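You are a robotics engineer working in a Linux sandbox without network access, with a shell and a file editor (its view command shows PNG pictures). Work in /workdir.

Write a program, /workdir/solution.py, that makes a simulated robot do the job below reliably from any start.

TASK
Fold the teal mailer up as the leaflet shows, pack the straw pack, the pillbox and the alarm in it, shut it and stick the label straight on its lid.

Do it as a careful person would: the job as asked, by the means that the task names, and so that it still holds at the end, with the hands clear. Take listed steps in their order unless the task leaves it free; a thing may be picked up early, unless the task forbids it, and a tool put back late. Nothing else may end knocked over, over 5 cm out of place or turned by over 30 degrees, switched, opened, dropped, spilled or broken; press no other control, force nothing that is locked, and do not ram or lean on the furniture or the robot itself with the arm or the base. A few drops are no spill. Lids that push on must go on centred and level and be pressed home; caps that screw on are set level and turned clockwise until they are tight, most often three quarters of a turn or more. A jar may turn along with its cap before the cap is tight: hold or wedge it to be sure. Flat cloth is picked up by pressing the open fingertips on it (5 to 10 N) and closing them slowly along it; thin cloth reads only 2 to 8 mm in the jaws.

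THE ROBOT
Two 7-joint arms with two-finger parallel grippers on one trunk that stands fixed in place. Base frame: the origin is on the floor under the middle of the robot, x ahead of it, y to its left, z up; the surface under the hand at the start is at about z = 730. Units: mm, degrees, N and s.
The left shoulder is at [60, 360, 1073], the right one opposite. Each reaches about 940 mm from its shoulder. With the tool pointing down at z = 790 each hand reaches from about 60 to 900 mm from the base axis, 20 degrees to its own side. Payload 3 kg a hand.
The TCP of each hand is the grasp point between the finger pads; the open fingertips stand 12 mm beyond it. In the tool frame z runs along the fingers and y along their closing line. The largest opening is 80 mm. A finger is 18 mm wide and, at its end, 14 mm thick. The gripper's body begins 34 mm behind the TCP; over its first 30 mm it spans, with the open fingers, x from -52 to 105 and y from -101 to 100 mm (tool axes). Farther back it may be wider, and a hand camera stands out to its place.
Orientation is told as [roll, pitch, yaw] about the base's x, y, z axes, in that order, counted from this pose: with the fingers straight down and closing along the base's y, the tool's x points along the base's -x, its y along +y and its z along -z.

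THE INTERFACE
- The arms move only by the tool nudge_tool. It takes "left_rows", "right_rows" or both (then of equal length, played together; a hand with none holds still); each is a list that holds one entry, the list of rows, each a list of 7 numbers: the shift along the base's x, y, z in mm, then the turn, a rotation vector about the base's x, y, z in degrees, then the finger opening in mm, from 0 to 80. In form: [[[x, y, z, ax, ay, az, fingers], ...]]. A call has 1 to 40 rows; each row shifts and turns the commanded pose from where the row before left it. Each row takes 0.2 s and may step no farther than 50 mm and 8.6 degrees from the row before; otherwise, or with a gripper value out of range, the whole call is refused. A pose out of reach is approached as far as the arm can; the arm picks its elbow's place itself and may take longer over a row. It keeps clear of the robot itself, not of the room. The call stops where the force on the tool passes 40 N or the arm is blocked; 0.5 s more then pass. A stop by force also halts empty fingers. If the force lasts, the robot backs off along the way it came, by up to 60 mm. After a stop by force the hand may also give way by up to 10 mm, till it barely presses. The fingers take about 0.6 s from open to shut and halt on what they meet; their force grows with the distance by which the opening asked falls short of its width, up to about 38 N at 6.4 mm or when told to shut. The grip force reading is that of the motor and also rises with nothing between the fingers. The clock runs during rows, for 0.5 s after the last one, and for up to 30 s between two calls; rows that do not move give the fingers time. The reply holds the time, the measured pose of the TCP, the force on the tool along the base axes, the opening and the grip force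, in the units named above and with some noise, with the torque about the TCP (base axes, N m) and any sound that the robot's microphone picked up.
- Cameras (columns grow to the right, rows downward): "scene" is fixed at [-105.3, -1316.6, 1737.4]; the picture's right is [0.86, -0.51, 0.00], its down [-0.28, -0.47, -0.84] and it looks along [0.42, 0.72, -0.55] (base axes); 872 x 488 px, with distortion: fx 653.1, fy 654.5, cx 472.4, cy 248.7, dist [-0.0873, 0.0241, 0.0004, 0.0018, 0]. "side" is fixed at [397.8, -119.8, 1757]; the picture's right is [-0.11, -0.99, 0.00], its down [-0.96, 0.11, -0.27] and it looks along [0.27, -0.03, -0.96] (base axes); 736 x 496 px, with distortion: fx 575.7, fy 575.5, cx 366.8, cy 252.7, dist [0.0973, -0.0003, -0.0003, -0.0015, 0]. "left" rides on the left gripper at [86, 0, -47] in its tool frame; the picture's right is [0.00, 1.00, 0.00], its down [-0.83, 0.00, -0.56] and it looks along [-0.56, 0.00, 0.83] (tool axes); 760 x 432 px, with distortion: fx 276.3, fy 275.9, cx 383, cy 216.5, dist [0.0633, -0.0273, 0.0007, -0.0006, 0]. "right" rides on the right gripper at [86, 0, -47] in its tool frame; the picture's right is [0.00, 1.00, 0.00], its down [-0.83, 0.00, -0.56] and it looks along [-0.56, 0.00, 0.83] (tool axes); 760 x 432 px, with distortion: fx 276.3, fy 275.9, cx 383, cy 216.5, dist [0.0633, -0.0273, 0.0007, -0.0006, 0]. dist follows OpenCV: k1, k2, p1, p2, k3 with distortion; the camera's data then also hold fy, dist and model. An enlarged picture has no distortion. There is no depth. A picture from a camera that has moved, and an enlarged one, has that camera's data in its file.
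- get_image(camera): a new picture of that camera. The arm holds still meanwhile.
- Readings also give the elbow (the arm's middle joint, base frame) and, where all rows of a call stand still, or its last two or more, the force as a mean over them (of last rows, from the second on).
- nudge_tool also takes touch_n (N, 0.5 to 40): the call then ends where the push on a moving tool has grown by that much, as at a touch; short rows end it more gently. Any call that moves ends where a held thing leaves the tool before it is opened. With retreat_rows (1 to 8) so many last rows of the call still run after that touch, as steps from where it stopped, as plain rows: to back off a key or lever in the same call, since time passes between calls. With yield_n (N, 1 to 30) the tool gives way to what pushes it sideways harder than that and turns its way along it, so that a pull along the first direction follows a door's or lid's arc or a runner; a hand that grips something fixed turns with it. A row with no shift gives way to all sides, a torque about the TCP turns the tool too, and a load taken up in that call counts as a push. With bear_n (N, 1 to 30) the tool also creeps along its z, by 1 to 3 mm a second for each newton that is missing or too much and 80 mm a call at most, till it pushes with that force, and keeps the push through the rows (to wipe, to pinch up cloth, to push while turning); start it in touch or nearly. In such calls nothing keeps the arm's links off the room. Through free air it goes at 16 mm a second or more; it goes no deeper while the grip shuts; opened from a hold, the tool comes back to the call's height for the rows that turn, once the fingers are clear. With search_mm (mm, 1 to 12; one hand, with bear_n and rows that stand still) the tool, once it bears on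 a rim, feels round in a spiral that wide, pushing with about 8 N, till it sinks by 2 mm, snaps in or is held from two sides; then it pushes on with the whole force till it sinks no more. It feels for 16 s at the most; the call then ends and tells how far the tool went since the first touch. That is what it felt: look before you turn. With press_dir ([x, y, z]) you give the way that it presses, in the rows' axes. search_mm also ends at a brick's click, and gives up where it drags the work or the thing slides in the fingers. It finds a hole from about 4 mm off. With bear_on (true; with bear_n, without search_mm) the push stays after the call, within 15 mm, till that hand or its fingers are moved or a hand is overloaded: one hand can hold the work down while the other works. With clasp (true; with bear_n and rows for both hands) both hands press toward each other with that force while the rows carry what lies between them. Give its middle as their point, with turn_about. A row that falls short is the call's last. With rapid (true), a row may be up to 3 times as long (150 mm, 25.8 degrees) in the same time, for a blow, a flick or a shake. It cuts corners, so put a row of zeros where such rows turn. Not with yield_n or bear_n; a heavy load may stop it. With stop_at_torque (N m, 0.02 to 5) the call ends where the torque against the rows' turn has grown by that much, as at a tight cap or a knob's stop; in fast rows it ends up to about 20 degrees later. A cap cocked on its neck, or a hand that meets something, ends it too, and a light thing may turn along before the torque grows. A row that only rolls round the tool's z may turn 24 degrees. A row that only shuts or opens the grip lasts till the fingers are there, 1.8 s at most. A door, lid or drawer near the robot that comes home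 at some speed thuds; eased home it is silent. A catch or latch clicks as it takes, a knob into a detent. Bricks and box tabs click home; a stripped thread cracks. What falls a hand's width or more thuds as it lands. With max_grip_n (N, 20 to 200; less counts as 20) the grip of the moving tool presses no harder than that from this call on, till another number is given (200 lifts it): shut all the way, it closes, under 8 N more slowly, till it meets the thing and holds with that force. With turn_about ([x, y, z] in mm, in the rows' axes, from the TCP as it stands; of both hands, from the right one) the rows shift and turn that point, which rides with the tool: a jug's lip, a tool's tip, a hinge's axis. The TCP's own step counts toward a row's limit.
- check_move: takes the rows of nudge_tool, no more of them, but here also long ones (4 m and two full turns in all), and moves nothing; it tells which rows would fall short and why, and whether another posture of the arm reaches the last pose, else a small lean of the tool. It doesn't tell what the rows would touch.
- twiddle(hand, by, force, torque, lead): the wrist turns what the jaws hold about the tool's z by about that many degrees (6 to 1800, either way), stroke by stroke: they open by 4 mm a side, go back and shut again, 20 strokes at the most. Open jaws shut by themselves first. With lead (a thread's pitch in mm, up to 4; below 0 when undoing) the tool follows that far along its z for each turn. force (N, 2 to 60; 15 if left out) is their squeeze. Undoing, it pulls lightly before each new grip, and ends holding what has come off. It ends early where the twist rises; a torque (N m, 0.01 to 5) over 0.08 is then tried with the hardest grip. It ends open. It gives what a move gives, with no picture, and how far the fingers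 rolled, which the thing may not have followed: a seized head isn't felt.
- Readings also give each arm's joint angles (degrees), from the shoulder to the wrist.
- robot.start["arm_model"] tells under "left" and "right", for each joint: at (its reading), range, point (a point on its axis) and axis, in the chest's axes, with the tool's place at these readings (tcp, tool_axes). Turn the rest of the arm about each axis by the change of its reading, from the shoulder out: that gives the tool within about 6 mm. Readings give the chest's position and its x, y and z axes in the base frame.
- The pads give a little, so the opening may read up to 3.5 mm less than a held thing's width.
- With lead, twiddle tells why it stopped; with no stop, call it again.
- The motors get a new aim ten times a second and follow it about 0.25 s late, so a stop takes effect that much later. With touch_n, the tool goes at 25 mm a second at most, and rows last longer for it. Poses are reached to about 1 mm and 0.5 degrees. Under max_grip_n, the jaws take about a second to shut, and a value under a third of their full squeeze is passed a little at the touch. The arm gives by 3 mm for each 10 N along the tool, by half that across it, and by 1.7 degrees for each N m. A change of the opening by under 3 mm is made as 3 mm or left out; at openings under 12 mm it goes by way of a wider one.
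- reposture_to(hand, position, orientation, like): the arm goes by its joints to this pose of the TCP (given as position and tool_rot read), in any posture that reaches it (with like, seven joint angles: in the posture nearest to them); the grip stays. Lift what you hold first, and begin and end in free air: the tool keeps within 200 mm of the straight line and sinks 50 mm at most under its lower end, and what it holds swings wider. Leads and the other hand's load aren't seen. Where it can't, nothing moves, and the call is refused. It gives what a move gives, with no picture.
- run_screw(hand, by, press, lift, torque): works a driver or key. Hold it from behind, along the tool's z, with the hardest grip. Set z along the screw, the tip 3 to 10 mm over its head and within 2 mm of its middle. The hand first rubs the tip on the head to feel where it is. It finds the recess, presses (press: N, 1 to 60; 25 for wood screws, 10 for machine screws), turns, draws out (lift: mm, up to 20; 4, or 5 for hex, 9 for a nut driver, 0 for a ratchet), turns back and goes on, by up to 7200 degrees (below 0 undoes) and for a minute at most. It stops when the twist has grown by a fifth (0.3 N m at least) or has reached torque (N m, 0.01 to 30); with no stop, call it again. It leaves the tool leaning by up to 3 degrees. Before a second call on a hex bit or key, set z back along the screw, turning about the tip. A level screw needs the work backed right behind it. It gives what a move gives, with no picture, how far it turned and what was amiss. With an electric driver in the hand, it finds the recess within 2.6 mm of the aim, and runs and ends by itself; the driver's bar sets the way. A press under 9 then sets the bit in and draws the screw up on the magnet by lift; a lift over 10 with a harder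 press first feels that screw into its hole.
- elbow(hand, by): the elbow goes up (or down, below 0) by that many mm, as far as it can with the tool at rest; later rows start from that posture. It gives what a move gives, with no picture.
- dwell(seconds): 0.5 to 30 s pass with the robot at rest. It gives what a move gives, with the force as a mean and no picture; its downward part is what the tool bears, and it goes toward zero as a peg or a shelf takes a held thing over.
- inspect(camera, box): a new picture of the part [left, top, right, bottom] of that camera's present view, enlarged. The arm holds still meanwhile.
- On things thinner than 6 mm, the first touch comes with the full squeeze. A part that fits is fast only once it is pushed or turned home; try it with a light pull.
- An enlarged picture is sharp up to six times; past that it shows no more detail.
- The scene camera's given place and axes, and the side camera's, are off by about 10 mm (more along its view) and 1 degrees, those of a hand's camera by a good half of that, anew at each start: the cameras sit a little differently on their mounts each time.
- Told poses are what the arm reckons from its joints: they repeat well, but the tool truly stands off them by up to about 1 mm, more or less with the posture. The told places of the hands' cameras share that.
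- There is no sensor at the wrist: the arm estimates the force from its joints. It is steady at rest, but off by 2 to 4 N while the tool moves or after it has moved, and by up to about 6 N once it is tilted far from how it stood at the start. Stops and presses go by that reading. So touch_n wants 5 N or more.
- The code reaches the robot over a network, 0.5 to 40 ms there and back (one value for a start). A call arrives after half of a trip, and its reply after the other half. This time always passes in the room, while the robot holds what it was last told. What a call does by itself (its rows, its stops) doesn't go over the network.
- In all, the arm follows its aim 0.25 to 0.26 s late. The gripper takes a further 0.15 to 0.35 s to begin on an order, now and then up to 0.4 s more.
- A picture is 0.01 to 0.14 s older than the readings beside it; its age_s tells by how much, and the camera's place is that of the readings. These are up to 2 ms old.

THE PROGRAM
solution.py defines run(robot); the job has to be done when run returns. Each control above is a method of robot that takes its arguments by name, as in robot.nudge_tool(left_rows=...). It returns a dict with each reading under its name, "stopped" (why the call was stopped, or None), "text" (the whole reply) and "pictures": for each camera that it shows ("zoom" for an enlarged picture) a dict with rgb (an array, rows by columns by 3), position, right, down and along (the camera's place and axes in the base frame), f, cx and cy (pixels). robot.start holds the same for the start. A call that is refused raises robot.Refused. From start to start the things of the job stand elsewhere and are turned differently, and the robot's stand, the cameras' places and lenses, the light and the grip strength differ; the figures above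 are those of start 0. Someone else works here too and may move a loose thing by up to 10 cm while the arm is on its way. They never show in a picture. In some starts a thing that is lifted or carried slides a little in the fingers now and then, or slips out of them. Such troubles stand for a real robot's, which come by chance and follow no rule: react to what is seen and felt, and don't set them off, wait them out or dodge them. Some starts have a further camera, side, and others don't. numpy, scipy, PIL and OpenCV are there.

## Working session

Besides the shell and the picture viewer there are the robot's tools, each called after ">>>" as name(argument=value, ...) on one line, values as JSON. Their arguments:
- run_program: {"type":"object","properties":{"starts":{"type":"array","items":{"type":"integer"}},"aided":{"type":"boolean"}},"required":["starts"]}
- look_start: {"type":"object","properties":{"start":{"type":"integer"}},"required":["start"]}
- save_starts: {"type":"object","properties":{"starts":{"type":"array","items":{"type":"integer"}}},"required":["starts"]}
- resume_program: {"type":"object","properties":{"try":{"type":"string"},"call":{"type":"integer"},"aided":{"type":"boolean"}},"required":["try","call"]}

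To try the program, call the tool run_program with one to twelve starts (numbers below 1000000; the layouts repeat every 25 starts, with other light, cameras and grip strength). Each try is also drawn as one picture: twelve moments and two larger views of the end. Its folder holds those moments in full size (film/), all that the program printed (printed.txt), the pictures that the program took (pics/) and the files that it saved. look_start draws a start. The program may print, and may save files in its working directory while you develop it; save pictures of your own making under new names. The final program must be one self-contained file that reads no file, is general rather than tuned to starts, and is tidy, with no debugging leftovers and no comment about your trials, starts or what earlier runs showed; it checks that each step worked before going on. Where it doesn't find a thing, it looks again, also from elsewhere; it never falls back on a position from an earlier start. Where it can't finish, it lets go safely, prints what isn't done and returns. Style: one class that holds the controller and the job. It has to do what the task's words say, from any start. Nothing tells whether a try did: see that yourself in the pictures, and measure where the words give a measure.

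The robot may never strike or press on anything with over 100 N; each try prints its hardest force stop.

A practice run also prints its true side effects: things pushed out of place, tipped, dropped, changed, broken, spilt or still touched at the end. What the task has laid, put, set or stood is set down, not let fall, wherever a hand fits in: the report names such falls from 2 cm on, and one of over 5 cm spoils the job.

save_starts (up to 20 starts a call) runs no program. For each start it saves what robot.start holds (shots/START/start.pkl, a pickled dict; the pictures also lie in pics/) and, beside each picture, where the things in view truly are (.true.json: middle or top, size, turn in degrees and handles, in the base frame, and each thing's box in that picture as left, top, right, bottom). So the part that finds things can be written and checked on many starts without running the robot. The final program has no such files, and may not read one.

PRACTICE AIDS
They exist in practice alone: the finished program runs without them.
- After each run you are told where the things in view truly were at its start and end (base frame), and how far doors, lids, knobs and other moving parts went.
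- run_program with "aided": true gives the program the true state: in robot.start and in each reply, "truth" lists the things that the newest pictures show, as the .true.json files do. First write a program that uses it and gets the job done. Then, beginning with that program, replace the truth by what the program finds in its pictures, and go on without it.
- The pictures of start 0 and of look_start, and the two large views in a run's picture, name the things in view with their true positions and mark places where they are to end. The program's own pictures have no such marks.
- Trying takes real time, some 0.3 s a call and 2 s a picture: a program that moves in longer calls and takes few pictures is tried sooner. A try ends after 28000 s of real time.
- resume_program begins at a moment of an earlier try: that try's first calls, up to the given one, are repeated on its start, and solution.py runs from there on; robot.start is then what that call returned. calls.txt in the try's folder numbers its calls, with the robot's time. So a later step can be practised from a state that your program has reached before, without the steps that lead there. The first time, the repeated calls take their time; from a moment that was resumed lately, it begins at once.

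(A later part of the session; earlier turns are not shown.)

```bash
cd /workdir; cat src/c_paths.py
```

```text
# ---------------------------------------------------------------------------- the hands' paths
# A path is a dict of strokes; a stroke is (poses in the mailer's frame, mm a row, degrees a row).

def resting_on(point, axes, jaws):
    return pose(point, axes, jaws, lowest_corner(axes, jaws))


REST = pose((170, 0, TRAVEL), tool(0, 12, 0), 80)
# Ways to hold the mailer down: the pose at the touch, and the force.
HOLDS = {'beside the floor': (resting_on((100, 32, CARD), tool(90, 15, 90), 80), 24),
         'outer wall': (resting_on((147, 0, CARD), tool(0, 20, 0), 50), 20),
         'top of the front wall': (pose((55, -57, 63.5), leaning(-15, 0), 0, (0, 95, -34)), 19),
         'top of the side wall': (pose((86.5, -15, 65.2), tool(0), 0, (-52, 0, -45)), 20)}


def poses_of(path):
    return [step for poses, _, _ in path.values() for step in poses]


def working(place, stage):
    """The sweep of both hands through the poses of a stage of the work."""
    return [(HAND_BOXES, posed(place, poses, side)) for side, poses in stage.items()]


def caging(corner, camera, z=0.8, out=0):
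    """Shut fingertips in a corner of the blank's outline, between an ear and a side."""
    tip = np.array((153, 63.5) if camera % 180 else (148, 68.5)) + out
    return pose((*corner * tip, z), tool(camera), 0)


def grips_for(name):
    """Ways to grip an item, in its own frame: (pose, width, awkwardness). Only 0 to 10 can pack."""
    length, width = THINGS[name][0][:2]
    ways = [(camera, width, shift) for camera in (0, 180) for shift in (0, -18, 18)]
    ways += [(camera, length, 0) for camera in (90, 270) if length < 70]
    return [(pose((shift, 0, 8), tool(camera, lean, camera + 180), min(span + 18, 80)), span,
             abs(shift) / 4 + lean + 25 * (span != width))
            for camera, span, shift in ways for lean in (0, 20, 32, 44)]


def front_wall_path():
    """One pad hooks the wall where it overhangs the table, raises it and bends it well over."""
    def hook(out, z, lean, jaws, depth):
        return pose((58, -51.5 - out, z), tool(0, lean, -90), jaws, (0, jaws / 2, TIP - depth))

    def swung(angle):
        cos, sin = cos_sin(angle)
        length, depth = (62.5, np.interp(angle, [30, 90], [6, 12])) if angle <= 90 else (50, 0)
        return hook(length * cos + HALF * sin - np.interp(angle, [0, 15, 40, 80], [2, 4, 3, 0]),
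                    HALF + length * sin - HALF * cos, np.interp(angle, [50, 90], [18, 5]),
                    np.interp(angle, [45, 90], [80, 30]), depth)

    return dict(approach=([hook(76, 60, 18, 80, 6), hook(76, 14, 18, 80, 6)], 25, 8),
                touch=([hook(71, 0, 18, 80, 6), hook(61.5, 0, 18, 80, 6)], 2, 8),
                lift=([swung(angle) for angle in (4, 8, 14, 20, 30, 40, 50, 60, 70, 80, 90)], 3, 8),
                bend=([swung(angle) for angle in (105, 120, 135, 145, 151)], 4, 8),
                leave=([hook(out, z, 5, 30, 0) for out, z in ((-25, 48), (15, 50), (15, 100))], 10, 8))


def clamp(jaws=0, x=55, right=8, forward=0):
    """The front wall between the fingers, which make it lean forward by some degrees."""
    return swung_about(pose((x, -51.5, 37), leaning(right, 0, 0), jaws), np.array([0, -51.5, HALF]), [forward, 0, 0])


def tilted(start, angle, pivot):
    """A pose that rides with the mailer while its right side is tilted up about the line X = pivot."""
    return swung_about(start, np.array([pivot, 0, 0.0]), [0, -angle, 0])


def tilting(start, angles, pivot):
    """The same for the hand of the other side, through some angles."""
    return [tilted(start, -angle, -pivot) for angle in angles]


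def finely(rows, parts):
    """The rows of a table, with further ones put in between them."""
    return np.array([np.interp(np.arange(0, len(rows) - 0.99, 1 / parts), range(len(rows)), column)
                     for column in np.transpose(rows)]).T


BACK_CLAMP = clamp(0, -20, -10, 7)
BACK_PIVOT = -215
# The mailer's tilt, and the slopes of the back wall and the lid, while these are raised.
BACK_RAISING = finely(((21, 0, 0), (21, 12, 22), (16, 30, 38), (8, 50, 50), (0, 70, 52)), 3)


def back_wall_path():
    """Pinches a wing of the lid while the mailer is tilted; bends the back wall over and the lid back."""
    def pinch(tilt, wall, lid, jaws=0):
        cos, sin = cos_sin(wall)
        ridge = np.array([0, 51.5 + 63 * cos, HALF + 63 * sin])
        upright = pose(ridge + [104, 0, 57], tool(0, 50, 0), jaws)
        return tilted(swung_about(upright, ridge, [lid - 90, 0, 0]), tilt, BACK_PIVOT)

    entry, rest = pinch(*BACK_RAISING[0], 80), pinch(0, 90, 38, 40)
    return dict(approach=([lifted(withdrawn(entry, 65), 110), withdrawn(entry, 65)], 25, 8),
                enter=([entry], 10, 8),
                rise=([pinch(*angles) for angles in BACK_RAISING], 7, 4),
                bend=([pinch(0, *angles) for angles in finely(((70, 52), (100, 52), (122, 50), (143, 48)), 3)], 4, 4),
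                ease=([pinch(0, *angles) for angles in finely(((135, 46), (112, 42), (90, 38)), 3)], 6, 4),
                leave=([withdrawn(rest, 55), lifted(withdrawn(rest, 55), 100)], 20, 8))


def ear_push(end, angle, length, z, axes, jaws, fingers, height):
    """The pose in which fingers touch the ear at the front (end -1) or back (1) from outside."""
    cos, sin = cos_sin(angle)
    along, inward = np.array([cos, -end * sin, 0]), np.array([-sin, -end * cos, 0])
    corners = np.array([(side * (9 + up / 24), finger * (jaws / 2 + out * (14 + up / 3)), TIP - up)
                        for side in (1, -1) for finger in fingers for out in (0, 1) for up in (0, height)])
    lead = corners @ axes.T @ inward
    weights = np.exp(lead - lead.max())
    tcp = [90, end * 52.5, 0] + length * along - HALF * inward - axes @ (weights @ corners / weights.sum())
    tcp[2] += z - min((tcp + axes @ [0, finger * (jaws / 2 + 7), TIP])[2] for finger in fingers)
    return tcp, axes, jaws


EAR_BENDS = (0, 15, 32, 50, 70, 90, 108, 125, 140, 155, 165)
EAR_RETURNS = (140, 115, 90, 70)


def back_ear_path():
    """One finger reaches behind the ear, under the lid's wing, and sweeps it well inward."""
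    def push(angle, out=0, up=0):
        yaw, lean, z, jaws = (np.interp(angle, (-16, 15, 50, 90, 125, 155), values) for values in (
            (0, 0, -30, -70, -90, -90), (37, 30, 25, 25, 26, 30), (30, 30, 33, 35, 35, 36), (80, 64, 34, 34, 34, 34)))
        return ear_push(1, angle, 38 + out, z + up, tool(yaw, lean, yaw), jaws, (-1,), 14)

    def pinch(angle, jaws=0):
        return swung_about(pose((90, 22, 34), tool(-90, 20, -90), jaws), np.array([0, 51.5, HALF]), [angle, 0, 0])

    return dict(approach=([push(-26, 60, 50), push(-26, 30, 5), push(-26)], 20, 8),
                bend=([push(angle) for angle in EAR_BENDS], 6, 5),
                ease=([push(angle) for angle in EAR_RETURNS[:3]] + [pinch(-10, 34)], 10, 8),
                square=([pinch(-10)] * 5 + [pinch(-4), pinch(3)] + [pinch(3, 34)] * 3, 3, 8),
                leave=([lifted(pinch(3, 34), 60)], 15, 8))


def front_ear_path():
    def push(angle, up=0):
        right, forward, length, z = (np.interp(angle, (0, 45, 90, 130, 155), values) for values in (
            (8, 20, 21, 15, 12), (14, 12, 6, 6, 6), (41, 41, 37, 33, 35), (26, 28, 29, 28, 27)))
        return ear_push(-1, angle, length, z + up, leaning(right, forward), 0, (1, -1), 18)

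    return dict(approach=([push(-36, 70), push(-36)], 20, 8),
                bend=([push(angle) for angle in EAR_BENDS], 6, 5),
                leave=([push(angle) for angle in EAR_RETURNS] + [push(70, 70)], 10, 8))


SIDE_LENGTH = 131               # from the outer wall's crease to the end of the inner wall


def roll_path():
    """Raises a side, rolls its inner wall over the ears, and pinches the double wall together."""
    def tip(out, z, lean=22, depth=0):
        return pose((93.3 + out, -15, z), tool(0, lean, 0), 0, (-9, 0, TIP - depth))

    def heel(x, z, lean, jaws):
        return pose((x, -22, z), leaning(lean, 11), jaws, (0, jaws / 2 + 14, TIP))

    def pad(x, z, jaws, lean=0, forward=0):
        return pose((x, -22, z), leaning(lean, forward), jaws, (0, jaws / 2, TIP))

    lift = [tip(*(SIDE_LENGTH + 1) * np.array(cos_sin(angle)), 24, 20) for angle in (14, 20, 30, 42, 55)]
    over = ((118, 107, 22, 40), (93, 110, 22, 80), (72, 107, 22, 80), (56, 95, 22, 80),
            (45, 80, 22, 80), (40, 73, 21, 80))
    return dict(approach=([tip(SIDE_LENGTH + 16, 120), tip(SIDE_LENGTH + 16, 30)], 25, 8),
                wedge=([tip(SIDE_LENGTH + 16, 14), lift[0]], 6, 8),
                lift=(lift + [pose((162, -18, 88), leaning(24, 7, -45), 0), heel(143, 97, 22, 0)], 6, 6),
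                over=([heel(*point) for point in over], 4, 8),
                down=([pad(50, 52, 56, 14, 8), pad(54, 38, 48, 6, 3), pad(60, 29, 44)], 4, 8),
                pinch=([pad(70, 26, 28), pad(78, 25, 20)] + [pad(85.3, 25, 8)] * 5, 4, 8),
                leave=([pad(72, 100, 36, 0, 10), pose((190, -40, 130), tool(-60), 36)], 15, 8))


def lid_point(x, tilt, up, flap=0, along=0, out=0):
    """A point up the lid, which tilts forward from upright, and along its flap; out of their faces."""
    (cos, sin), (flap_cos, flap_sin) = cos_sin(tilt), cos_sin(tilt + flap)
    return np.array([x, 51.5 - up * sin - along * flap_sin + out * flap_cos,
                     63 + HALF + up * cos + along * flap_cos + out * flap_sin])


FLAP_BEND = 118                 # the flap keeps some spring, which is what holds the lid shut
FLAP_REST = 0.6 * FLAP_BEND


def flap_path(lid=-55):
    """Picks up the lid by its tuck flap, and bends that forward while it takes the lid back again."""
    def pinch(tilt, flap, jaws=0, along=35):
        return pose(lid_point(20, tilt, 100, flap, along), tool(0, tilt + flap, -90), jaws)

    bend = ((-26, 14), (-34, 30), (-44, 46), (-56, 64), (-68, 82), (-80, 95), (-90, 106), (-101, FLAP_BEND))
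    def hook(tilt, beyond=0):
        lean = np.interp(tilt, [-50, -25], [-5, -15])
        return pose(lid_point(20, tilt, 156 + beyond), tool(0, lean, -90), 70, (0, 35, TIP - 22))

    return dict(approach=([lifted(hook(lid - 4, 14), 60), hook(lid - 4, 14)], 20, 8),
                hook=([hook(tilt, -2) for tilt in np.linspace(lid - 2, -20, 6)] + [pinch(-20, 0, 30)], 8, 4),
                bend=([pinch(*angles) for angles in bend], 8, 4),
                ease=([pinch(-80, 94), pinch(-62, FLAP_REST + 2)], 8, 4),
                leave=([pinch(-62, FLAP_REST + 2, 30, 100)], 20, 8))


def wing_path():
    """One pad hooks a wing of the lid, which leans back, and bends it well over the lid."""
    def hook(out, z, lean, jaws, tilt=0, up=42, back=28):
        lid, axes = turn([32 + tilt, 0, 0]), leaning(lean, -back)
        tcp, _, _ = pose((82 + out, up, z), axes, jaws, (0, -jaws / 2, TIP))
        return lid_point(0, 0, 0) + lid @ tcp, lid @ axes, jaws

    def swung(angle, tilt=0):
        lean = np.interp(angle, [0, 60], [32, 43])
        cos, sin = cos_sin(angle)
        inward = np.array(cos_sin(90 - lean) if angle < 90 - lean else (cos, sin))
        out, z = (54 * np.array([cos, sin]) - 12 * inward
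                  + np.interp(angle, [120, 160], [HALF, 7]) * np.array([sin, -cos]))
        return hook(out, z, lean, np.interp(angle, [30, 90], [80, 40]), tilt,
                    np.interp(angle, [60, 130], [42, 37]), np.interp(angle, [100, 160], [28, 14]))

    bend = ((0, 0), (20, 3), (40, 3), (60, 3), (80, 2), (100, 0), (120, -3), (135, -6), (148, -9), (158, -11))
    return dict(approach=([hook(66, 70, 32, 80), hook(58, -22, 32, 80), hook(47, -22, 32, 80)], 20, 8),
                bend=([swung(*angles) for angles in bend], 6, 5),
                leave=([swung(135, -5), swung(110, -2), swung(85), hook(16, 44, 43, 40), hook(60, 90, 35, 40)], 12, 8))


def packing_path(shift, width, z):
    """Takes an item, gripped 8 mm over its foot, down between the front wall and the lid."""
    lean = 10 if z < 30 else 6
    low = max(z + 9 + width / 2 * cos_sin(lean)[1], 27)

    def tip(y, height, jaws=0):
        return pose((shift, y, height), tool(0, lean, -90), jaws)

    return dict(bring=([tip(-30, 130)], 25, 8),
                approach=([tip(-15, 95), tip(3, low + 25)], 15, 8),
                lower=([tip(3, low)], 4, 8),
                leave=([tip(3, low + 25, width + 6), tip(-15, 95, width + 6), tip(-40, 170, width + 6)], 15, 8))


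def lid_raising_path():
    """The fingers push the lid from behind, far enough forward that it stays about upright."""
    def push(tilt, lean, depth, up=101):
        return pose(lid_point(25, tilt, up, out=HALF), tool(-90, lean, 90), 0, (9, 0, TIP - depth))

    return dict(approach=([push(-40, 20, -90, 150), push(-76, 20, 12, 115), push(-76, 20, 12)], 25, 8),
                bend=([push(tilt, 20, 14) for tilt in (-60, -45, -30)] + [push(-18, 15, 14), push(0, 10, 0, 82)]
                      + [push(tilt, 5, 0, 80) for tilt in (20, 35, 50)], 7, 4),
                leave=([push(tilt, 5, 0, 80) for tilt in (35, 20, 0)] + [push(-5, 5, 0, 170)], 15, 8))


def closing_path(jaws=46):
    """The fingers straddle the flap's crease, curl the flap in past the front wall and push it home."""
    def straddle(tilt, flap, below):
        rear = lid_point(-15, tilt, 100 - below, out=HALF)
        front = min((lid_point(-15, tilt, 100, flap, along, HALF) for along in np.arange(20, 56, 0.25)),
                    key=lambda point: abs(np.linalg.norm(point - rear) - jaws))
        _, y, z = rear - front
        return pose((rear + front) / 2, tool(0, np.degrees(np.arctan2(z, y)), -90), jaws)

    def push(tilt, lean, below):
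        return pose(lid_point(-15, tilt, 100 - below, out=HALF), tool(0, lean, -90), jaws, (0, -jaws / 2, TIP))

    curl = [straddle(*angles) for angles in (
        (8, FLAP_REST, 14), (20, FLAP_REST + 4, 20), (30, 85, 27), (38, 100, 35),
        (44, 110, 41), (50, 115, 44), (56, 115, 45), (62, 114, 45))]
    home = [push(*angles) for angles in ((64, 20, 40), (66, 8, 34), (70, -5, 30), (78, -12, 28), (86, -12, 28))]
    tcp, axes, _ = curl[0]
    return dict(approach=([(tcp + [0, 25, 90], axes, jaws), (tcp + [0, 25, 6], axes, jaws)], 25, 8),
                curl=(curl, 4, 4), home=(home, 4, 4))


def peeling_path(lean=45):
    """In the label's frame: pinches its tab in the plane that runs through the tab's root, and peels."""
    cos, sin = cos_sin(lean)
    root = LABEL_TAB - 40

    def tip(y, z, jaws=0):
        return pose((0, y, FEEDER[3] + z), tool(0, lean, -90), jaws)

    y, z = root - 13 * sin, 13 * cos
    return dict(approach=([tip(-90, 90, 50), tip(y - 32, z + 2, 50)], 20, 8),
                enter=([tip(y, z, 50)], 4, 8),
                pinch=([tip(y, z)] * 6, 4, 8),
                peel=([tip(y, z) for y, z in ((-18, 26), (-5, 48), (5, 70), (5, 110))], 4, 8))


def laying_path():
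    """Lowers the hanging label till its far end lies on the lid; draws the fingers off its tab."""
    def tip(y, z, jaws=0):
        return pose((LABEL_X, y, LID_TOP + z), tool(0, 52, -90), jaws)

    return dict(approach=([tip(-9, 130), tip(-9, 58)], 15, 8),
                lay=([tip(-9.3, 44.5), tip(-17.5, 31), tip(-21.5, 19)], 3, 8),
                release=([tip(-17.5, 24, 13)] * 4, 3, 8),
                leave=([tip(-25, 26, 13), tip(-40, 30, 13), tip(-60, 34, 13)], 3, 8),
                away=([tip(-70, 130, 13)], 25, 8))


# The peeled label in the tool's frame, the pose from which the left hand sees it, and that hand's hold on it.
LABEL_HELD = np.array([(x, y, TIP + z) for x in (-27.5, 27.5) for y, z in ((0, -13), (0, 13), (-4, 67))])
LABEL_WATCH = pose((-90, 90, 190), tool(135), 0)
LABEL_PIN = resting_on((LABEL_X, 32, LID_TOP), tool(90, 32, 90), 0)


def stage_poses(*uses):
    """All poses that the right (1) and the left hand (-1) pass, from (side, poses) pairs."""
    return {side: [step for other, poses in uses if other == side for step in poses] for side in SIDES}


def holding(*names):
    return [HOLDS[name][0] for name in names]


WALL_STAGE = stage_poses((1, holding('beside the floor') + tilting(BACK_CLAMP, BACK_RAISING[:, 0], BACK_PIVOT)),
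                         (-1, poses_of(front_wall_path()) + poses_of(back_wall_path())))
TRAY_STAGE = stage_poses(
    *[(side, poses_of(path)) for side in SIDES for path in (back_ear_path(), front_ear_path(), roll_path())],
    *[(side, holding('outer wall') + [clamp()]) for side in SIDES])
LID_STAGE = stage_poses(
    *[(side, poses_of(wing_path())) for side in SIDES],
    (1, holding('top of the front wall', 'top of the side wall') + poses_of(laying_path())),
    (-1, poses_of(flap_path()) + poses_of(lid_raising_path())))
```

```bash
cd /workdir; cat src/e_move.py src/g_plan.py
```

```text
class MailerJob:
    """The controller of both arms, and the job that it does."""

    def __init__(self, robot):
        self.robot = robot
        self.reading = robot.start
        self.arms = {hand: arm_model(robot.start, hand) for hand in HANDS}
        self.aim = {hand: self.measured(hand) for hand in HANDS}
        self.holder = None              # the hand that holds the mailer in place
        self.carrier = None             # the hand that carries an item or the label
        self.pinching = {}              # the hands that have card in their fingers, and where they took it
        self.clicked = self.interrupted = False
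        self.felt = {}                  # the height that each hand reads when it touches the table
        self.mounts = {hand: np.zeros(6) for hand in HANDS}
        self.gains = {}
        self.views = []                 # the newest views of the mailer
        self.place = None               # the mailer's x, y and yaw
        self.fold = {name: 0.0 for name in PANELS if name != 'floor'}
        self.bent = set()               # the creases that are no longer known to be flat
        self.edge = self.left_edge = self.leaflet = None
        self.things = {}                # the places of the label and of the items still to be packed
        self.fixtures = None            # points on the leaflet and the feeder
        self.wall_place = self.tray_place = self.lid_place = None
        self.stack = CARD               # the height of what is packed

    # ------------------------------------------------------------------------ moving

    def measured(self, hand):
        axes = Rotation.from_euler('xyz', self.reading[f'{hand}_tool_rot'], degrees=True).as_matrix()
        jaws = float(np.clip(self.reading[f'{hand}_gripper_width'], 0, 80))
        return np.array(self.reading[f'{hand}_position'], float), axes @ TOOL_DOWN, jaws

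    def joints(self, hand):
        return np.array(self.reading[f'{hand}_joint angles'], float)

    def settle(self, *hands):
        """Counts the next moves from where the hands are measured to be."""
        for hand in hands:
            self.aim[hand] = gripping(self.measured(hand), self.aim[hand][2])

    def play(self, steps, **options):
        """Sends one call; gives the reason if it was stopped or fell short."""
        rows = {hand: [] for hand in steps[0]}
        for step in steps:
            for hand, (tcp, axes, jaws) in step.items():
                start, start_axes, _ = self.aim[hand]
                rows[hand].append([float(value) for value in (*tcp - start, *turn_between(start_axes, axes), jaws)])
            self.aim.update(step)
        self.reading = self.robot.nudge_tool(**{f'{hand}_rows': [rows[hand]] for hand in rows}, **options)
        self.clicked |= 'click' in self.reading['text']
        reason = self.reading['stopped'] or next((key for key in self.reading if 'out of reach' in key), None)
        if reason:
            self.settle(*rows)
        return reason

    def move(self, paths, speed=40, spin=8, **options):
        """Takes one or both hands along their paths; raises if something is in the way."""
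        steps, resumed = divided(self.aim, paths, speed, spin), 0
        while steps:
            sent, steps = steps[:40], steps[40:]
            reason = self.play(sent, **options)
            if not reason:
                continue
            offsets = [max(np.linalg.norm(tcp - self.aim[hand][0])
                           + 2 * np.linalg.norm(turn_between(axes, self.aim[hand][1]))
                           for hand, (tcp, axes, _) in step.items()) for step in sent]
            reached = int(np.argmin(offsets))
            if 'out of reach' in reason and offsets[-1] < 12:
                continue
            if resumed == 3 or not any(words in reason for words in ('near the other arm', 'left the tool')):
                raise RuntimeError(reason)
            resumed += 1
            steps = sent[min(reached + 1, len(sent) - 1):] + steps
            steps = divided(self.aim, {hand: [step[hand] for step in steps] for hand in paths}, speed + 1, 8.5)

    def feel(self, hand, poses, speed=4, spin=8, **options):
        """A short move that may well end early, at a touch; tells whether it did."""
        return bool(self.play(divided(self.aim, {hand: poses}, speed, spin), **options))

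    def work(self, side, poses, speed=30, spin=8, **options):
        """Takes the hand of one side through poses in the mailer's frame."""
        self.move({SIDES[side]: posed(self.place, poses, side)}, speed, spin, **options)

    def strokes(self, side, path, *names):
        for name in names:
            self.work(side, *path[name])

    def shift(self, hand, height, speed=25):
        self.move({hand: [lifted(self.aim[hand], height)]}, speed)

    def set_jaws(self, hand, jaws):
        self.move({hand: [gripping(self.aim[hand], jaws)] * 4})

    def wait(self, seconds):
        self.reading = self.robot.dwell(seconds=seconds)

    def bear(self, hand, force, rows=6, keep=False):
        """Presses straight down with a force, and keeps that up afterward if asked to."""
        self.play([{hand: self.aim[hand]}] * rows, bear_n=force, bear_on=keep, press_dir=[0.0, 0.0, -1.0])
        self.settle(hand)

    def press(self, side, touch, force, keep=False):
        """Comes down to the pose in which the hand touches something, and presses on that."""
        self.work(side, [lifted(touch, 14)], 25)
        self.settle(SIDES[side])
        self.work(side, [lifted(touch, 4)], 4)
        self.work(side, [lifted(touch, -2.2)], 1.3)
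        self.bear(SIDES[side], force, keep=keep)

    def touch_table(self, *hands):
        """Sets fingertips lightly on the table, and counts their heights from it as it is felt."""
        self.move({hand: [tip_at(self.aim[hand], -2.6)] for hand in hands}, 1)
        for hand in hands:
            felt = self.measured(hand)[0][2] - TABLE - TIP
            if felt > 1.7:
                raise RuntimeError('the fingertips came down on something')
            self.felt[hand] = felt
            self.aim[hand] = lifted(self.aim[hand], -felt)

    def trim_heights(self):
        """Makes up for most of what the hands are measured to stand over or under their aims."""
        for hand in HANDS:
            error = self.measured(hand)[0][2] - self.felt[hand] - self.aim[hand][0][2]
            self.aim[hand] = lifted(self.aim[hand], 0.6 * error)

    def posture_costs(self, hand, postures, path):
        """Follows a path from each of some postures: what that costs, and the arm's balls on the way."""
        arm = self.arms[hand]
        passed = follow(arm, postures, path)
        balls = arm_balls(arm, passed)
        points = np.vstack([self.fixtures[::3], mailer_points(self.place, self.fold, ('lid', 'tuck flap'))])
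        apart = cdist(balls[:, :, :8].reshape(-1, 3), points).min(1).reshape(*passed.shape[:2], 8)
        clear = (np.minimum(apart, balls[:, :, :8, 2] - TABLE) - BALL_RADII[:8]).min((0, 2))
        elbows = (balls[:, :, 0] - arm['points'][0]) * [1, -arm['sign'], 1]
        costs = (8 * shortfall(joint_room(arm, passed).min(0), 12) + 4 * shortfall(clear, 30)
                 + 3 * shortfall(passed[..., 5].min(0), 8) + 0.1 * np.abs(passed[..., 4]).max(0)
                 + 0.5 * shortfall(elbows[..., 1].min(0), -130) + 0.1 * shortfall(elbows[..., 2].min(0), 150)
                 + 0.05 * np.abs(passed[-1, :, 2]))
        return costs, balls

    def reposture(self, hand, goal, posture):
        turned = Rotation.from_matrix(goal[1] @ TOOL_DOWN).as_euler('xyz', degrees=True)
        self.reading = self.robot.reposture_to(hand=hand, position=goal[0].tolist(),
                                               orientation=turned.tolist(), like=posture.tolist())
        self.settle(hand)

    def arrange(self, paths):
        """Swings the elbows to where both arms can follow their paths, clear of each other."""
        if not self.carrier:
            self.move({hand: [(np.maximum(tcp, [ELBOW_ROOM, -np.inf, 0]), axes, jaws)]
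                       for hand, (tcp, axes, jaws) in self.aim.items()})
        steps = divided(self.aim, paths, 60, 20)
        swings = [elbow_swings(self.arms[hand], self.joints(hand)) for hand in HANDS]
        costs, balls = [], []
        for hand, (chain, now) in zip(HANDS, swings):
            cost, passed = self.posture_costs(hand, chain, [step[hand] for step in steps])
            costs.append(cost + 4 * (np.arange(len(chain)) != now))
            balls.append(passed)
        gaps = np.min([arm_gap(left[:, None], right) for left, right in zip(*balls)], 0)
        total = crowding(gaps) + costs[0][:, None] + costs[1]
        for hand, (chain, now), best in zip(HANDS, swings, np.unravel_index(total.argmin(), total.shape)):
            goal = self.aim[hand]
            for number in np.linspace(now, best, (abs(best - now) + 5) // 6 + 1)[1:]:
                self.reposture(hand, goal, chain[round(number)])

    def jump(self, hand, path):
        """Goes by the joints to a path's first pose, in the posture that suits the path best."""
        arm, other = self.arms[hand], HANDS[hand == 'left']
        postures = postures_for(arm, *path[0][:2], self.joints(hand), 200)
        if not len(postures):
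            raise RuntimeError(f'the {hand} arm has no posture for that')
        costs, balls = self.posture_costs(hand, postures, path)
        costs += crowding(arm_gap(balls, arm_balls(self.arms[other], self.joints(other))).min(0))
        costs += 0.1 * np.abs(postures - self.joints(hand))[:, :5].sum(1)
        self.reposture(hand, path[0], postures[costs.argmin()])

    def over(self, start):
        """The pose straight above one, in which the hand is clear of all of the mailer."""
        return overhead(start, max(60, mailer_points(self.place, self.fold)[:, 2].max() - TABLE + 32))

    def begin(self, side, path, grasps):
        """From rest: brings the other hand over its grasp on the mailer, both arms well arranged."""
        worker, self.holder = SIDES[side], SIDES[-side]
        rest, poses = self.rests()[worker], posed(self.place, poses_of(path), side)
        poses = [self.over(poses[0]), *poses, self.over(poses[-1]), rest]
        grasps = posed(self.place, grasps, -side)
        self.arrange({worker: [rest] * (len(grasps) + 1) + poses,
                      self.holder: [self.over(grasps[0])] + grasps + grasps[-1:] * len(poses)})
        self.move({worker: [rest] * 2, self.holder: [self.over(grasps[0]), lifted(grasps[0], 60)]}, 35)

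    def begin_holding(self, side, path, hold):
        """Holds the mailer down with the other hand, and brings this one to the start of its path."""
        touch, force = HOLDS[hold]
        self.begin(side, path, [touch])
        self.press(-side, touch, force, keep=True)
        self.approach(side, path)

    def begin_clamping(self, side, path, *grasps):
        """The same with the front wall in the other hand, which may go on to further poses later."""
        self.begin(side, path, [gripping(grasps[0], 44), *grasps])
        self.work(-side, [gripping(grasps[0], 44)], 15)
        self.pinch(self.holder)
        self.approach(side, path)

    def approach(self, side, path):
        poses, speed, spin = path['approach']
        self.move({SIDES[side]: [self.over(*posed(self.place, poses[:1], side))]}, 35)
        self.work(side, poses, speed, spin)

    def travel(self, hand, goal, speed=30):
        """Goes to a pose, no higher over the table than the mailer and the fixtures require."""
        around = np.vstack([self.fixtures, mailer_points(self.place, self.fold)])
        for height in (45, 90, 135, 190, TRAVEL + 20):
            path = [overhead(self.aim[hand], height), overhead(goal, height)]
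            passed = [step[hand] for step in divided({hand: path[0]}, {hand: path}, 20, 8)]
            ends = box_gap(LOADED_BOXES, [self.aim[hand], goal], around)
            if box_gap(LOADED_BOXES, passed, around) > min(18, ends - 2):
                break
        self.move({hand: path + [goal]}, speed)

    def prepare(self, hand, goal):
        """Gets an arm ready to travel to a pose: by its elbow, or by all joints if the wrist is far round."""
        path = [overhead(goal), goal]
        if max(abs(heading(hand, axes)) for _, axes, _ in (self.aim[hand], goal)) > 125:
            self.move({hand: [overhead(self.aim[hand])]}, 25)
            self.jump(hand, path)
        elif not self.carrier:
            self.arrange({other: path if other == hand else [self.aim[other]] * 2 for other in HANDS})

    def rests(self, aside=0, place=None):
        """Where the hands wait and look from: either side of the mailer, or moved aside from there."""
        x, y, _ = self.place if place is None else place
        station = (np.clip(x, 440, 650) + aside, y, -90)
        return {hand: posed(station, [lifted(REST, abs(aside))], side)[0] for side, hand in SIDES.items()}

    def pinch(self, hand):
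        self.set_jaws(hand, 0)
        self.pinching[hand] = self.aim[hand]

    def unpinch(self, hand):
        """Lets go of the card; the hand that holds the mailer sets that down first."""
        if hand in self.pinching:
            taken = self.pinching.pop(hand)
            if hand == self.holder:
                self.feel(hand, [taken], 6, 3)
            self.set_jaws(hand, 36)
            self.move({hand: [withdrawn(self.aim[hand], 45)]}, 15)

    def rise(self):
        """Takes both hands straight up, the one that holds the mailer last, and lets go of that."""
        for hand in sorted(HANDS, key=lambda hand: hand == self.holder):
            self.unpinch(hand)
            if self.over(self.aim[hand])[0][2] > self.aim[hand][0][2] + 20:
                self.move({hand: [self.over(self.aim[hand])]}, 30)
            if self.holder not in (None, hand):
                self.move({hand: [self.rests()[hand]]})
        self.holder = None

    def rest(self, aside=0):
        self.rise()
        self.move({hand: [gripping(rest, 0 if hand == self.carrier else 80)]
                   for hand, rest in self.rests(aside).items()})
        self.settle(*HANDS)

    # ------------------------------------------------------------------------ planning

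    def item_points(self, name):
        return block_points(self.things[name], THINGS[name][0])

    def in_way(self, sweep):
        return [name for name in self.loose_items() if sweep_gap(sweep, self.item_points(name)) < 12]

    def sweep_cost(self, sweep):
        """High for coming near the leaflet or the feeder; low for items, which can be moved."""
        return 3 * max(0, 40 - sweep_gap(sweep, self.fixtures)) + 6 * len(self.in_way(sweep))

    def reach_cost(self, place, stage):
        return 3 * max(0, *(overreach(self.arms[hand], posed(place, stage[side], side)) + 10
                            for side, hand in SIDES.items()))

    def lid_sweep(self, place):
        return working(place, LID_STAGE) + sliding(TRAY_BOXES[1:], place, place)

    def tray_sweep(self, place):
        return working(place, TRAY_STAGE) + sliding(TRAY_BOXES, place, place)

    def wall_sweep(self, place):
        return (working(place, WALL_STAGE) + sliding(BLANK_BOXES, place, place)
                + sliding(TRAY_BOXES, place, self.tray_place))

    def whole_sweep(self, route):
        return (sliding(BLANK_BOXES, *route) + self.wall_sweep(self.wall_place)
                + self.tray_sweep(self.tray_place) + self.lid_sweep(self.lid_place))

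    def overhang(self, place):
        """How far the front wall juts out over the table's edge where it is hooked."""
        return self.edge - placed(place, (-49, -111))[0]

    def choose_places(self):
        """Where to raise the front and back walls, where to finish the tray, and where the rest."""
        def lid_cost(place):
            return (self.reach_cost(place, LID_STAGE) + self.sweep_cost(self.lid_sweep(place))
                    + 0.08 * abs(place[0] - 530) + 0.06 * abs(place[1]))

        def tray_cost(place):
            return (self.reach_cost(place, TRAY_STAGE) + self.sweep_cost(self.tray_sweep(place))
                    + 0.3 * shortfall(place[0], 540) + 0.06 * abs(place[1]) + 8 * any(place != self.lid_place))

        def wall_cost(place):
            return (self.reach_cost(place, WALL_STAGE) + self.sweep_cost(self.wall_sweep(place))
                    + 0.4 * (place[2] + 90) + 0.3 * abs(self.overhang(place) - 40)
                    + 0.03 * abs(place[1] - self.place[1]) + 0.03 * abs(place[1]))

        places = [np.array([max(460, self.edge + 75) + x, y, -90])
                  for x in range(0, 101, 20) for y in range(-140, 161, 20)]
        self.lid_place = min(places, key=lid_cost)
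        self.tray_place = min(places, key=tray_cost)
        places = [np.array([self.edge + x, y, yaw]) for x in range(40, 111, 10)
                  for y in range(-180, 161, 20) for yaw in range(-90, -49, 10)]
        self.wall_place = min((place for place in places if 30 <= self.overhang(place) <= 75
                               and blank_supported(place, self.edge)), key=wall_cost)

    def blank_route(self):
        """The places by which the blank gets to the table's edge: straight, or turning on the way."""
        def cost(route):
            legs = [offset_to(*leg) for leg in zip(route, route[1:])]
            passed = [place for leg in zip(route, route[1:]) for place in between(*leg)][3:]
            return (self.sweep_cost(sliding(BLANK_BOXES, *route)) + 8 * len(legs)
                    + sum(0.03 * np.hypot(x, y) for x, y, _ in legs)
                    + 20 * sum(not blank_supported(place, self.edge) for place in passed))

        start, goal = self.place, self.wall_place
        swing = offset_to(start, goal)[2]
        routes = [[start, goal]] + [[start, np.array([self.edge + x, y, start[2] + part * swing]), goal]
                                    for x in range(70, 231, 40) for y in range(-160, 161, 40) for part in (0, 0.5, 1)]
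        routes.sort(key=cost)
        return next((route for route in routes[:60] if all(map(self.can_push, route, route[1:]))), routes[0])

    def can_push(self, start, goal):
        way = between(start, goal)
        while len(way) > 1:
            count, _ = self.cage_plan(way)
            if count < min(4, len(way)):
                return False
            way = way[count - 1:]
        return True

    def cage_plan(self, way):
        """How many places of a way the hands can take the blank through; their corners and cameras."""
        def reach(hand, corner, camera):
            count, worst = 0, 0
            for place in way:
                step = posed(place, [caging(corner, camera, out=5)])
                turned, gap = abs(heading(hand, step[0][1])), box_gap(HAND_BOXES, step, self.fixtures)
                if (turned > 110 or gap < 10 or overreach(self.arms[hand], step) > 8
                        or (step[0][0][1] - place[1]) * self.arms[hand]['sign'] > -42):
                    break
                count, worst = count + 1, max(worst, turned + 4 * shortfall(gap, 30))
            return count, -worst, camera

        plans = []
        for corner in np.array([(1, 1), (1, -1), (-1, 1), (-1, -1)]):
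            corners = dict(zip(HANDS, (corner, -corner)))
            best = {hand: max(reach(hand, corners[hand], camera) for camera in (0, 90, 180, 270)) for hand in HANDS}
            long_lever = corner.prod() * (way[-1][2] - way[0][2]) < 0
            plans.append((min(best[hand][0] for hand in HANDS), long_lever,
                          {hand: (corners[hand], best[hand][2]) for hand in HANDS}))
        count, _, cage = max(plans, key=lambda plan: plan[:2])
        return count, cage

    def grip_cost(self, name, place, grip, around):
        """How badly the left hand gets at an item that lies at a place."""
        goal = posed(place, [grip])[0]
        poses = [goal, lifted(goal, 40), lifted(goal, 120)]
        turned = abs(heading('left', goal[1]))
        return (6 * max(0, overreach(self.arms['left'], poses) + 2) + 0.05 * turned + max(0, turned - 125)
                + 4 * max(0, 6 - box_gap(HAND_BOXES, poses, around)))

    def surroundings(self, name):
        return np.vstack([self.fixtures, mailer_points(self.place, self.fold)]
                         + [self.item_points(other) for other in self.loose_items() if other != name])

    def best_grip(self, name):
        around, place = self.surroundings(name), self.things[name]

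        def cost(way):
            swing = turn_between(self.aim['left'][1], posed(place, [way[0]])[0][1])
            return way[2] + self.grip_cost(name, place, way[0], around) + 0.03 * np.linalg.norm(swing)

        return min(grips_for(name), key=cost)

    def parking_place(self, name, grip, sweep):
        """A place for an item that is out of the way, and where it can be gripped for packing."""
        size, around = THINGS[name][0], self.surroundings(name)

        def cost(place):
            points = block_points(place, size)
            crowd = box_gap(np.array([block_corners(size)[[0, 6]]]), [(*frame(place), 0)], around)
            return (3 * max(0, 35 - sweep_gap(sweep, points)) + 2 * max(0, 45 - crowd)
                    + 3 * max(0, self.edge + 30 - points[:, 0].min(), points[:, 1].max() + 30 - self.left_edge)
                    + self.grip_cost(name, place, grip, around) + 0.2 * max(0, place[0] - 700)
                    + 0.02 * np.hypot(*offset_to(self.things[name], place)[:2]))

        places = [np.array([x, y, yaw]) for x in np.arange(self.edge + 50, 800, 30)
                  for y in np.arange(self.left_edge - 50, 100, -25) for yaw in (0, 90, 180, 270)]
        return min((place for place in places if abs(heading('left', frame(place)[1] @ grip[1])) < 100), key=cost)
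```

```bash
cd /workdir; cat src/f_see.py
```

```text
    # ------------------------------------------------------------------------ seeing

    def picture(self, hand):
        """A new view from a hand's camera, its colours balanced on the table's."""
        shot = self.robot.get_image(camera=hand)['pictures'][hand]
        rgb = shot['rgb'].astype(np.float32)
        if hand not in self.gains:
            card = (rgb[..., 1] - rgb[..., 0] > 0.2 * (rgb[..., 1] + rgb[..., 0] + 10)).astype(np.uint8)
            card = cv2.morphologyEx(card, cv2.MORPH_OPEN, np.ones((21, 21)))
            around = cv2.dilate(card, np.ones((35, 35))) > cv2.dilate(card, np.ones((13, 13)))
            if around.sum() > 2000:
                colour = np.median(rgb[around], 0)
                self.gains[hand] = (COLOURS['table'] / colour).astype(np.float32)
        rgb *= self.gains.get(hand, 1)
        green = rgb[..., 1] - rgb[..., 0]
        teal = cv2.GaussianBlur(green - 0.14 * (rgb[..., 1] + rgb[..., 0]), (0, 0), 0.8) > 1.5
        view = {'hand': hand, 'rgb': rgb, 'green': green, 'teal': teal.astype(np.uint8),
                'colours': name_colours(rgb), 'free': np.ones(teal.shape, np.uint8),
                'told eye': np.array(shot['position']),
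                'told axes': np.array([shot['right'], shot['down'], shot['along']]),
                'focal': np.array([shot['f'], shot.get('fy', shot['f'])]),
                'centre': np.array([shot['cx'], shot['cy']]), 'dist': shot.get('dist', np.zeros(5))}
        view = aim_view(view, self.mounts[hand])
        hide(view, self.robot_solids(hand) + ([] if self.leaflet is None else [placed(self.leaflet, LEAFLET)]))
        return view

    def robot_solids(self, viewer):
        """The parts of the robot that may show in the picture from a hand."""
        solids = []
        for hand in HANDS:
            tcp, axes, jaws = self.measured(hand)
            parts = [finger_corners(jaws, 1), finger_corners(jaws, -1)]
            if hand != viewer:
                parts += [np.where(CUBE > 0, high, low) for low, high in HAND_BOXES[1:]]
                corners = np.vstack([np.eye(3), -np.eye(3), 0.58 * CUBE])
                balls = arm_balls(self.arms[hand], self.joints(hand))
                solids += [ball + 1.2 * radius * corners for ball, radius in zip(balls, BALL_RADII)]
            solids += [tcp + part @ axes.T for part in parts]
        return solids

    def search_mailer(self, views, places, hinges):
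        """Roughly fits the place, from several guesses, and some hinges to the teal in the views."""
        votes = [cv2.resize((2.0 * view['teal'] - 1).astype(np.float32) * view['free'], None,
                            fx=0.5, fy=0.5, interpolation=cv2.INTER_AREA) for view in views]
        expected = np.array([self.fold[name] for name in hinges])

        def score(values):
            frames = panel_frames(values[:3], {**self.fold, **dict(zip(hinges, values[3:]))})
            teal = sum(overlap(vote, [project(view, face) for face in mailer_faces(view, frames)], 0.5)
                       for view, vote in zip(views, votes))
            return teal - 0.5 * np.abs(values[3:] - expected).sum()

        found = [climb(lambda place: score(np.r_[place, expected]), place, (16, 16, 8), 1)
                 for place in places]
        values = np.r_[max(found, key=lambda pair: pair[1])[0], expected]
        for _ in range(2):
            for move in np.eye(len(values))[3:]:
                values = max((values + move * (angle - values @ move)
                              for angle in (values @ move, *range(-100, 171, 15))), key=score)
            values, _ = climb(score, values, [4, 4, 2] + [8] * len(hinges), 1)
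        self.place = values[:3]
        self.fold.update(zip(hinges, values[3:]))

    def fit_mailer(self, views, calibrate=False):
        """Fits the model's outline to the views; gives the share of it that they bear out."""
        hinges = sorted(self.bent)
        prior = np.r_[self.place, [self.fold[name] for name in hinges]]
        spread = np.r_[20, 20, 10, np.full(len(hinges), 4.0)]
        values = prior.copy()
        if calibrate:
            values = np.r_[values, self.mounts['left'], self.mounts['right']]
            prior, spread = np.r_[prior, np.zeros(12)], np.r_[spread, np.tile([0.7, 0.7, 0.7, 5, 5, 11], 2)]

        def state(values):
            mounts = dict(zip(HANDS, values[-12:].reshape(2, 6))) if calibrate else self.mounts
            frames = panel_frames(values[:3], {**self.fold, **dict(zip(hinges, values[3:]))})
            return mounts, frames, [aim_view(view, mounts[view['hand']]) for view in views]

        def misses(values):
            _, frames, aimed = state(values)
            return np.concatenate([np.zeros(0)] + [
                np.sum((project(view, points @ frames[name][1].T + frames[name][0]) - seen) * normals, 1)
                for view, (found, _) in zip(aimed, edges) for name, points, normals, seen in found])

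        for reach in (16, 12, 8, 8, 5, 3, 3, 3) if calibrate else (8, 5, 3, 3, 3):
            _, frames, aimed = state(values)
            edges = [mailer_edges(view, frames, reach) for view in aimed]
            values, miss, doubt = refine(misses, values, prior, spread, reach * 0.6)
        self.mounts = state(values)[0]
        self.place = np.r_[values[:2], wrap(values[2])]
        self.fold.update(zip(hinges, values[3:]))
        self.doubt = doubt[:3]
        self.rms = np.median(np.abs(miss))
        return (np.abs(miss) < 1.5).sum() / max(80, sum(expected for _, expected in edges))

    def plan_view(self, views, z, maps):
        """The maps of the views, laid on a level plane over PLAN and averaged; NaN where unseen."""
        total, weight = 0, 0
        for view, image in zip(views, maps):
            pixels = project(view, np.dstack([PLAN, np.full(PLAN.shape[:2], z)]))
            free = sample(view['free'].astype(np.float32), pixels) > 0.99
            total, weight = total + sample(image.astype(np.float32), pixels) * free, weight + free
        return np.where(weight > 0, total / np.maximum(weight, 1), np.nan)

    def find_blank(self, views):
        """Finds the flat blank anywhere on the table."""
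        teal = (self.plan_view(views, TABLE, [view['teal'] for view in views]) > 0.5).astype(np.uint8)
        depth = cv2.distanceTransform(cv2.morphologyEx(teal, cv2.MORPH_CLOSE, np.ones((3, 3))), cv2.DIST_L2, 5)
        middle = PLAN[np.unravel_index(depth.argmax(), depth.shape)]
        self.search_mailer(views, [(*placed((*middle, yaw), (0, -20)), yaw) for yaw in range(0, 360, 30)], [])

    def find_edges(self, views):
        """The x of the table's near edge and the y of its left one, or None: the floor is greyer."""
        def first_rise(strip):
            rises = np.nan_to_num(strip[4:] - strip[:-4]).clip(-0.15, 0.15).mean(1)
            rises = np.convolve(rises, [0.3, 0.4, 0.3], 'same')
            return (rises.argmax() + 2) * PLAN_STEP if rises.max() > 0.033 else None

        warmth = self.plan_view(views, TABLE, [np.log((view['rgb'][..., 0] + 5) / (view['rgb'][..., 2] + 5))
                                               for view in views])
        xs, ys = PLAN[:, 0, 0], PLAN[0, :, 1]
        front = first_rise(warmth[xs < 560][:, np.abs(ys) < 400])
        if front is None:
            return None, None
        left = first_rise(warmth[np.abs(xs - xs[0] - front - 190) < 170][:, ys > 300].T[::-1])
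        return xs[0] + front, left and ys[-1] - left

    def find_leaflet(self, views):
        """The leaflet stands at the back: white and teal, with bare table before it and beside it."""
        votes = [colour_votes(view, 'white teal green', 'grey black') for view in views]
        bare = [colour_votes(view, 'table', 'teal') for view in views]
        before = at_height(rectangle(440, 24) - (0, 14), 0)

        def score(place):
            if not 400 < place[0] - self.edge < 580:
                return -np.inf
            return (covered(views, votes, placed(place, LEAFLET * [1, 0.3, 0.3]))
                    + covered(views, bare, placed(place, before)))

        return max((climb(score, (self.edge + 490, y, -90), (32, 32, 8), 3) for y in (-200, 0, 200)),
                   key=lambda found: found[1])[0]

    def find_thing(self, name, views, about=None):
        """The place of an item or of the label, anywhere or about a place; None if it doesn't show."""
        size, colours, marks, surround = THINGS[name]
        own, marked, around, table = (
            np.nan_to_num(self.plan_view(views, TABLE + size[3], [coloured(view, names) for view in views]))
            for names in (colours, marks, surround, 'table teal'))
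        on_table = (cv2.blur(table, (75, 75)) > 0.15) & (PLAN[..., 0] > self.edge)
        if about is not None:
            on_table &= np.linalg.norm(PLAN - about[:2], axis=-1) < 130
        best, place = 0.25, None
        for yaw in range(0, 180, 15):
            inner = plan_patch(*size[:2], yaw)
            ring = plan_patch(size[0] + 44, size[1] + 44, yaw) - plan_patch(size[0] + 14, size[1] + 14, yaw)
            score = cv2.filter2D(own, -1, inner / inner.sum()) * cv2.filter2D(around, -1, ring / ring.sum())
            score *= on_table & (cv2.filter2D(marked, -1, inner / inner.sum()) > 0.06)
            if score.max() > best:
                best, place = score.max(), (*PLAN[np.unravel_index(score.argmax(), score.shape)], yaw)
        if place is None:
            return None
        place, _ = fit_solid(views, colours, lambda place: placed(place, block_corners(size)), place, (8, 8, 8))
        if name != 'label':
            return place
        dark, turned = max((filled(views, f'{surround} white', placed(feeder_of(place - [0, 0, turned]), block_corners(FEEDER))), turned)
                           for turned in (0, 180))
        return place - [0, 0, turned] if dark > 0.7 else None

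    def find_held(self, name, views, hand, corners):
        """How far a thing in the jaws has slid along the tool's x and z and turned about its y."""
        tcp, axes, _ = self.measured(hand)

        def corners_at(slide):
            return tcp + (corners @ turn([0, slide[2], 0]).T + [slide[0], 0, slide[1]]) @ axes.T

        slide, share = fit_solid(views, THINGS[name][1], corners_at, (0, 0, 0), (6, 3, 4))
        return slide if share > 0.5 else None

    def overview(self, x):
        """Four views from high over the table."""
        self.move({hand: [overhead(self.aim[hand], 400)] for hand in HANDS})
        views = []
        for lean in (22, -3):
            self.move({hand: [pose((x, -200 * side, TABLE + 400), tool(180, lean, 0), 0)]
                       for side, hand in SIDES.items()})
            views += [self.picture(hand) for hand in HANDS]
        return views

    def survey(self):
        """Finds the table's edges, the leaflet, the blank and the things; calibrates on the blank."""
        for x in (430, 500, 380):
            views = self.overview(x)
            self.edge, _ = self.find_edges(views)
            if self.edge is None:
                continue
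            self.leaflet = self.find_leaflet(views)
            for view in views:
                hide(view, [placed(self.leaflet, LEAFLET)])
            self.find_blank(views)
            middle = placed(self.place, (0, 78))
            for over in (pose((130, 0, TRAVEL), tool(0), 0), pose((160, -30, TRAVEL), tool(45, 10, -135), 0)):
                self.move({hand: posed((min(middle[0], 680), middle[1], -90), [over], side)
                           for side, hand in SIDES.items()})
                views += [self.picture(hand) for hand in HANDS]
            if self.fit_mailer(views, calibrate=True) < 0.5:
                self.mounts = {hand: np.zeros(6) for hand in HANDS}
                continue
            views = [aim_view(view, self.mounts[view['hand']]) for view in views]
            self.edge, self.left_edge = self.find_edges(views[:4])
            self.things = {name: self.find_thing(name, views) for name in THINGS}
            if self.edge is not None and all(place is not None for place in self.things.values()):
                self.left_edge = self.left_edge or max(self.item_points(name)[:, 1].max() for name in ITEMS) + 30
                self.leaflet = self.find_leaflet(views)
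                self.fixtures = np.vstack([leaflet_points(self.leaflet),
                                           block_points(feeder_of(self.things['label']), FEEDER)])
                return
        raise RuntimeError('not everything was found')

    def locate(self, name):
        """Looks all over the table for a thing that is no longer where it was."""
        self.rise()
        for x in (430, 520):
            place = self.find_thing(name, self.overview(x))
            if place is not None:
                self.things[name] = place
                self.rest()
                return
        raise RuntimeError(f'the {name} is not in sight')

    def look(self, expected=()):
        """From rest: finds the mailer, the angles of some creases whatever they are, and moved items."""
        self.fold.update(expected)
        self.bent.update(expected)
        place, fold = self.place, dict(self.fold)
        for aside in (0, 70, -40):
            self.rest(aside)
            views = [self.picture(hand) for hand in HANDS]
            guesses = [place] + [place + (*70 * np.array(cos_sin(way)), 0) for way in range(0, 360, 60) if aside]
            self.search_mailer(views, guesses, list(expected))
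            if self.fit_mailer(views) > 0.45:
                break
            self.place, self.fold = place, dict(fold)
        else:
            raise RuntimeError('the mailer does not look as it should')
        for name in self.loose_items():
            if filled(views, 'table', placed(self.things[name], block_corners(THINGS[name][0]))) > 0.6:
                seen = self.find_thing(name, views, self.things[name])
                if seen is not None and self.off_mailer(seen):
                    self.things[name] = seen
        self.views = views

    def loose_items(self):
        return [name for name in ITEMS if name in self.things]

    def off_mailer(self, place):
        return distance_outside(placed(self.place, rectangle(190, 110)), [place[:2]])[0] > 0
```

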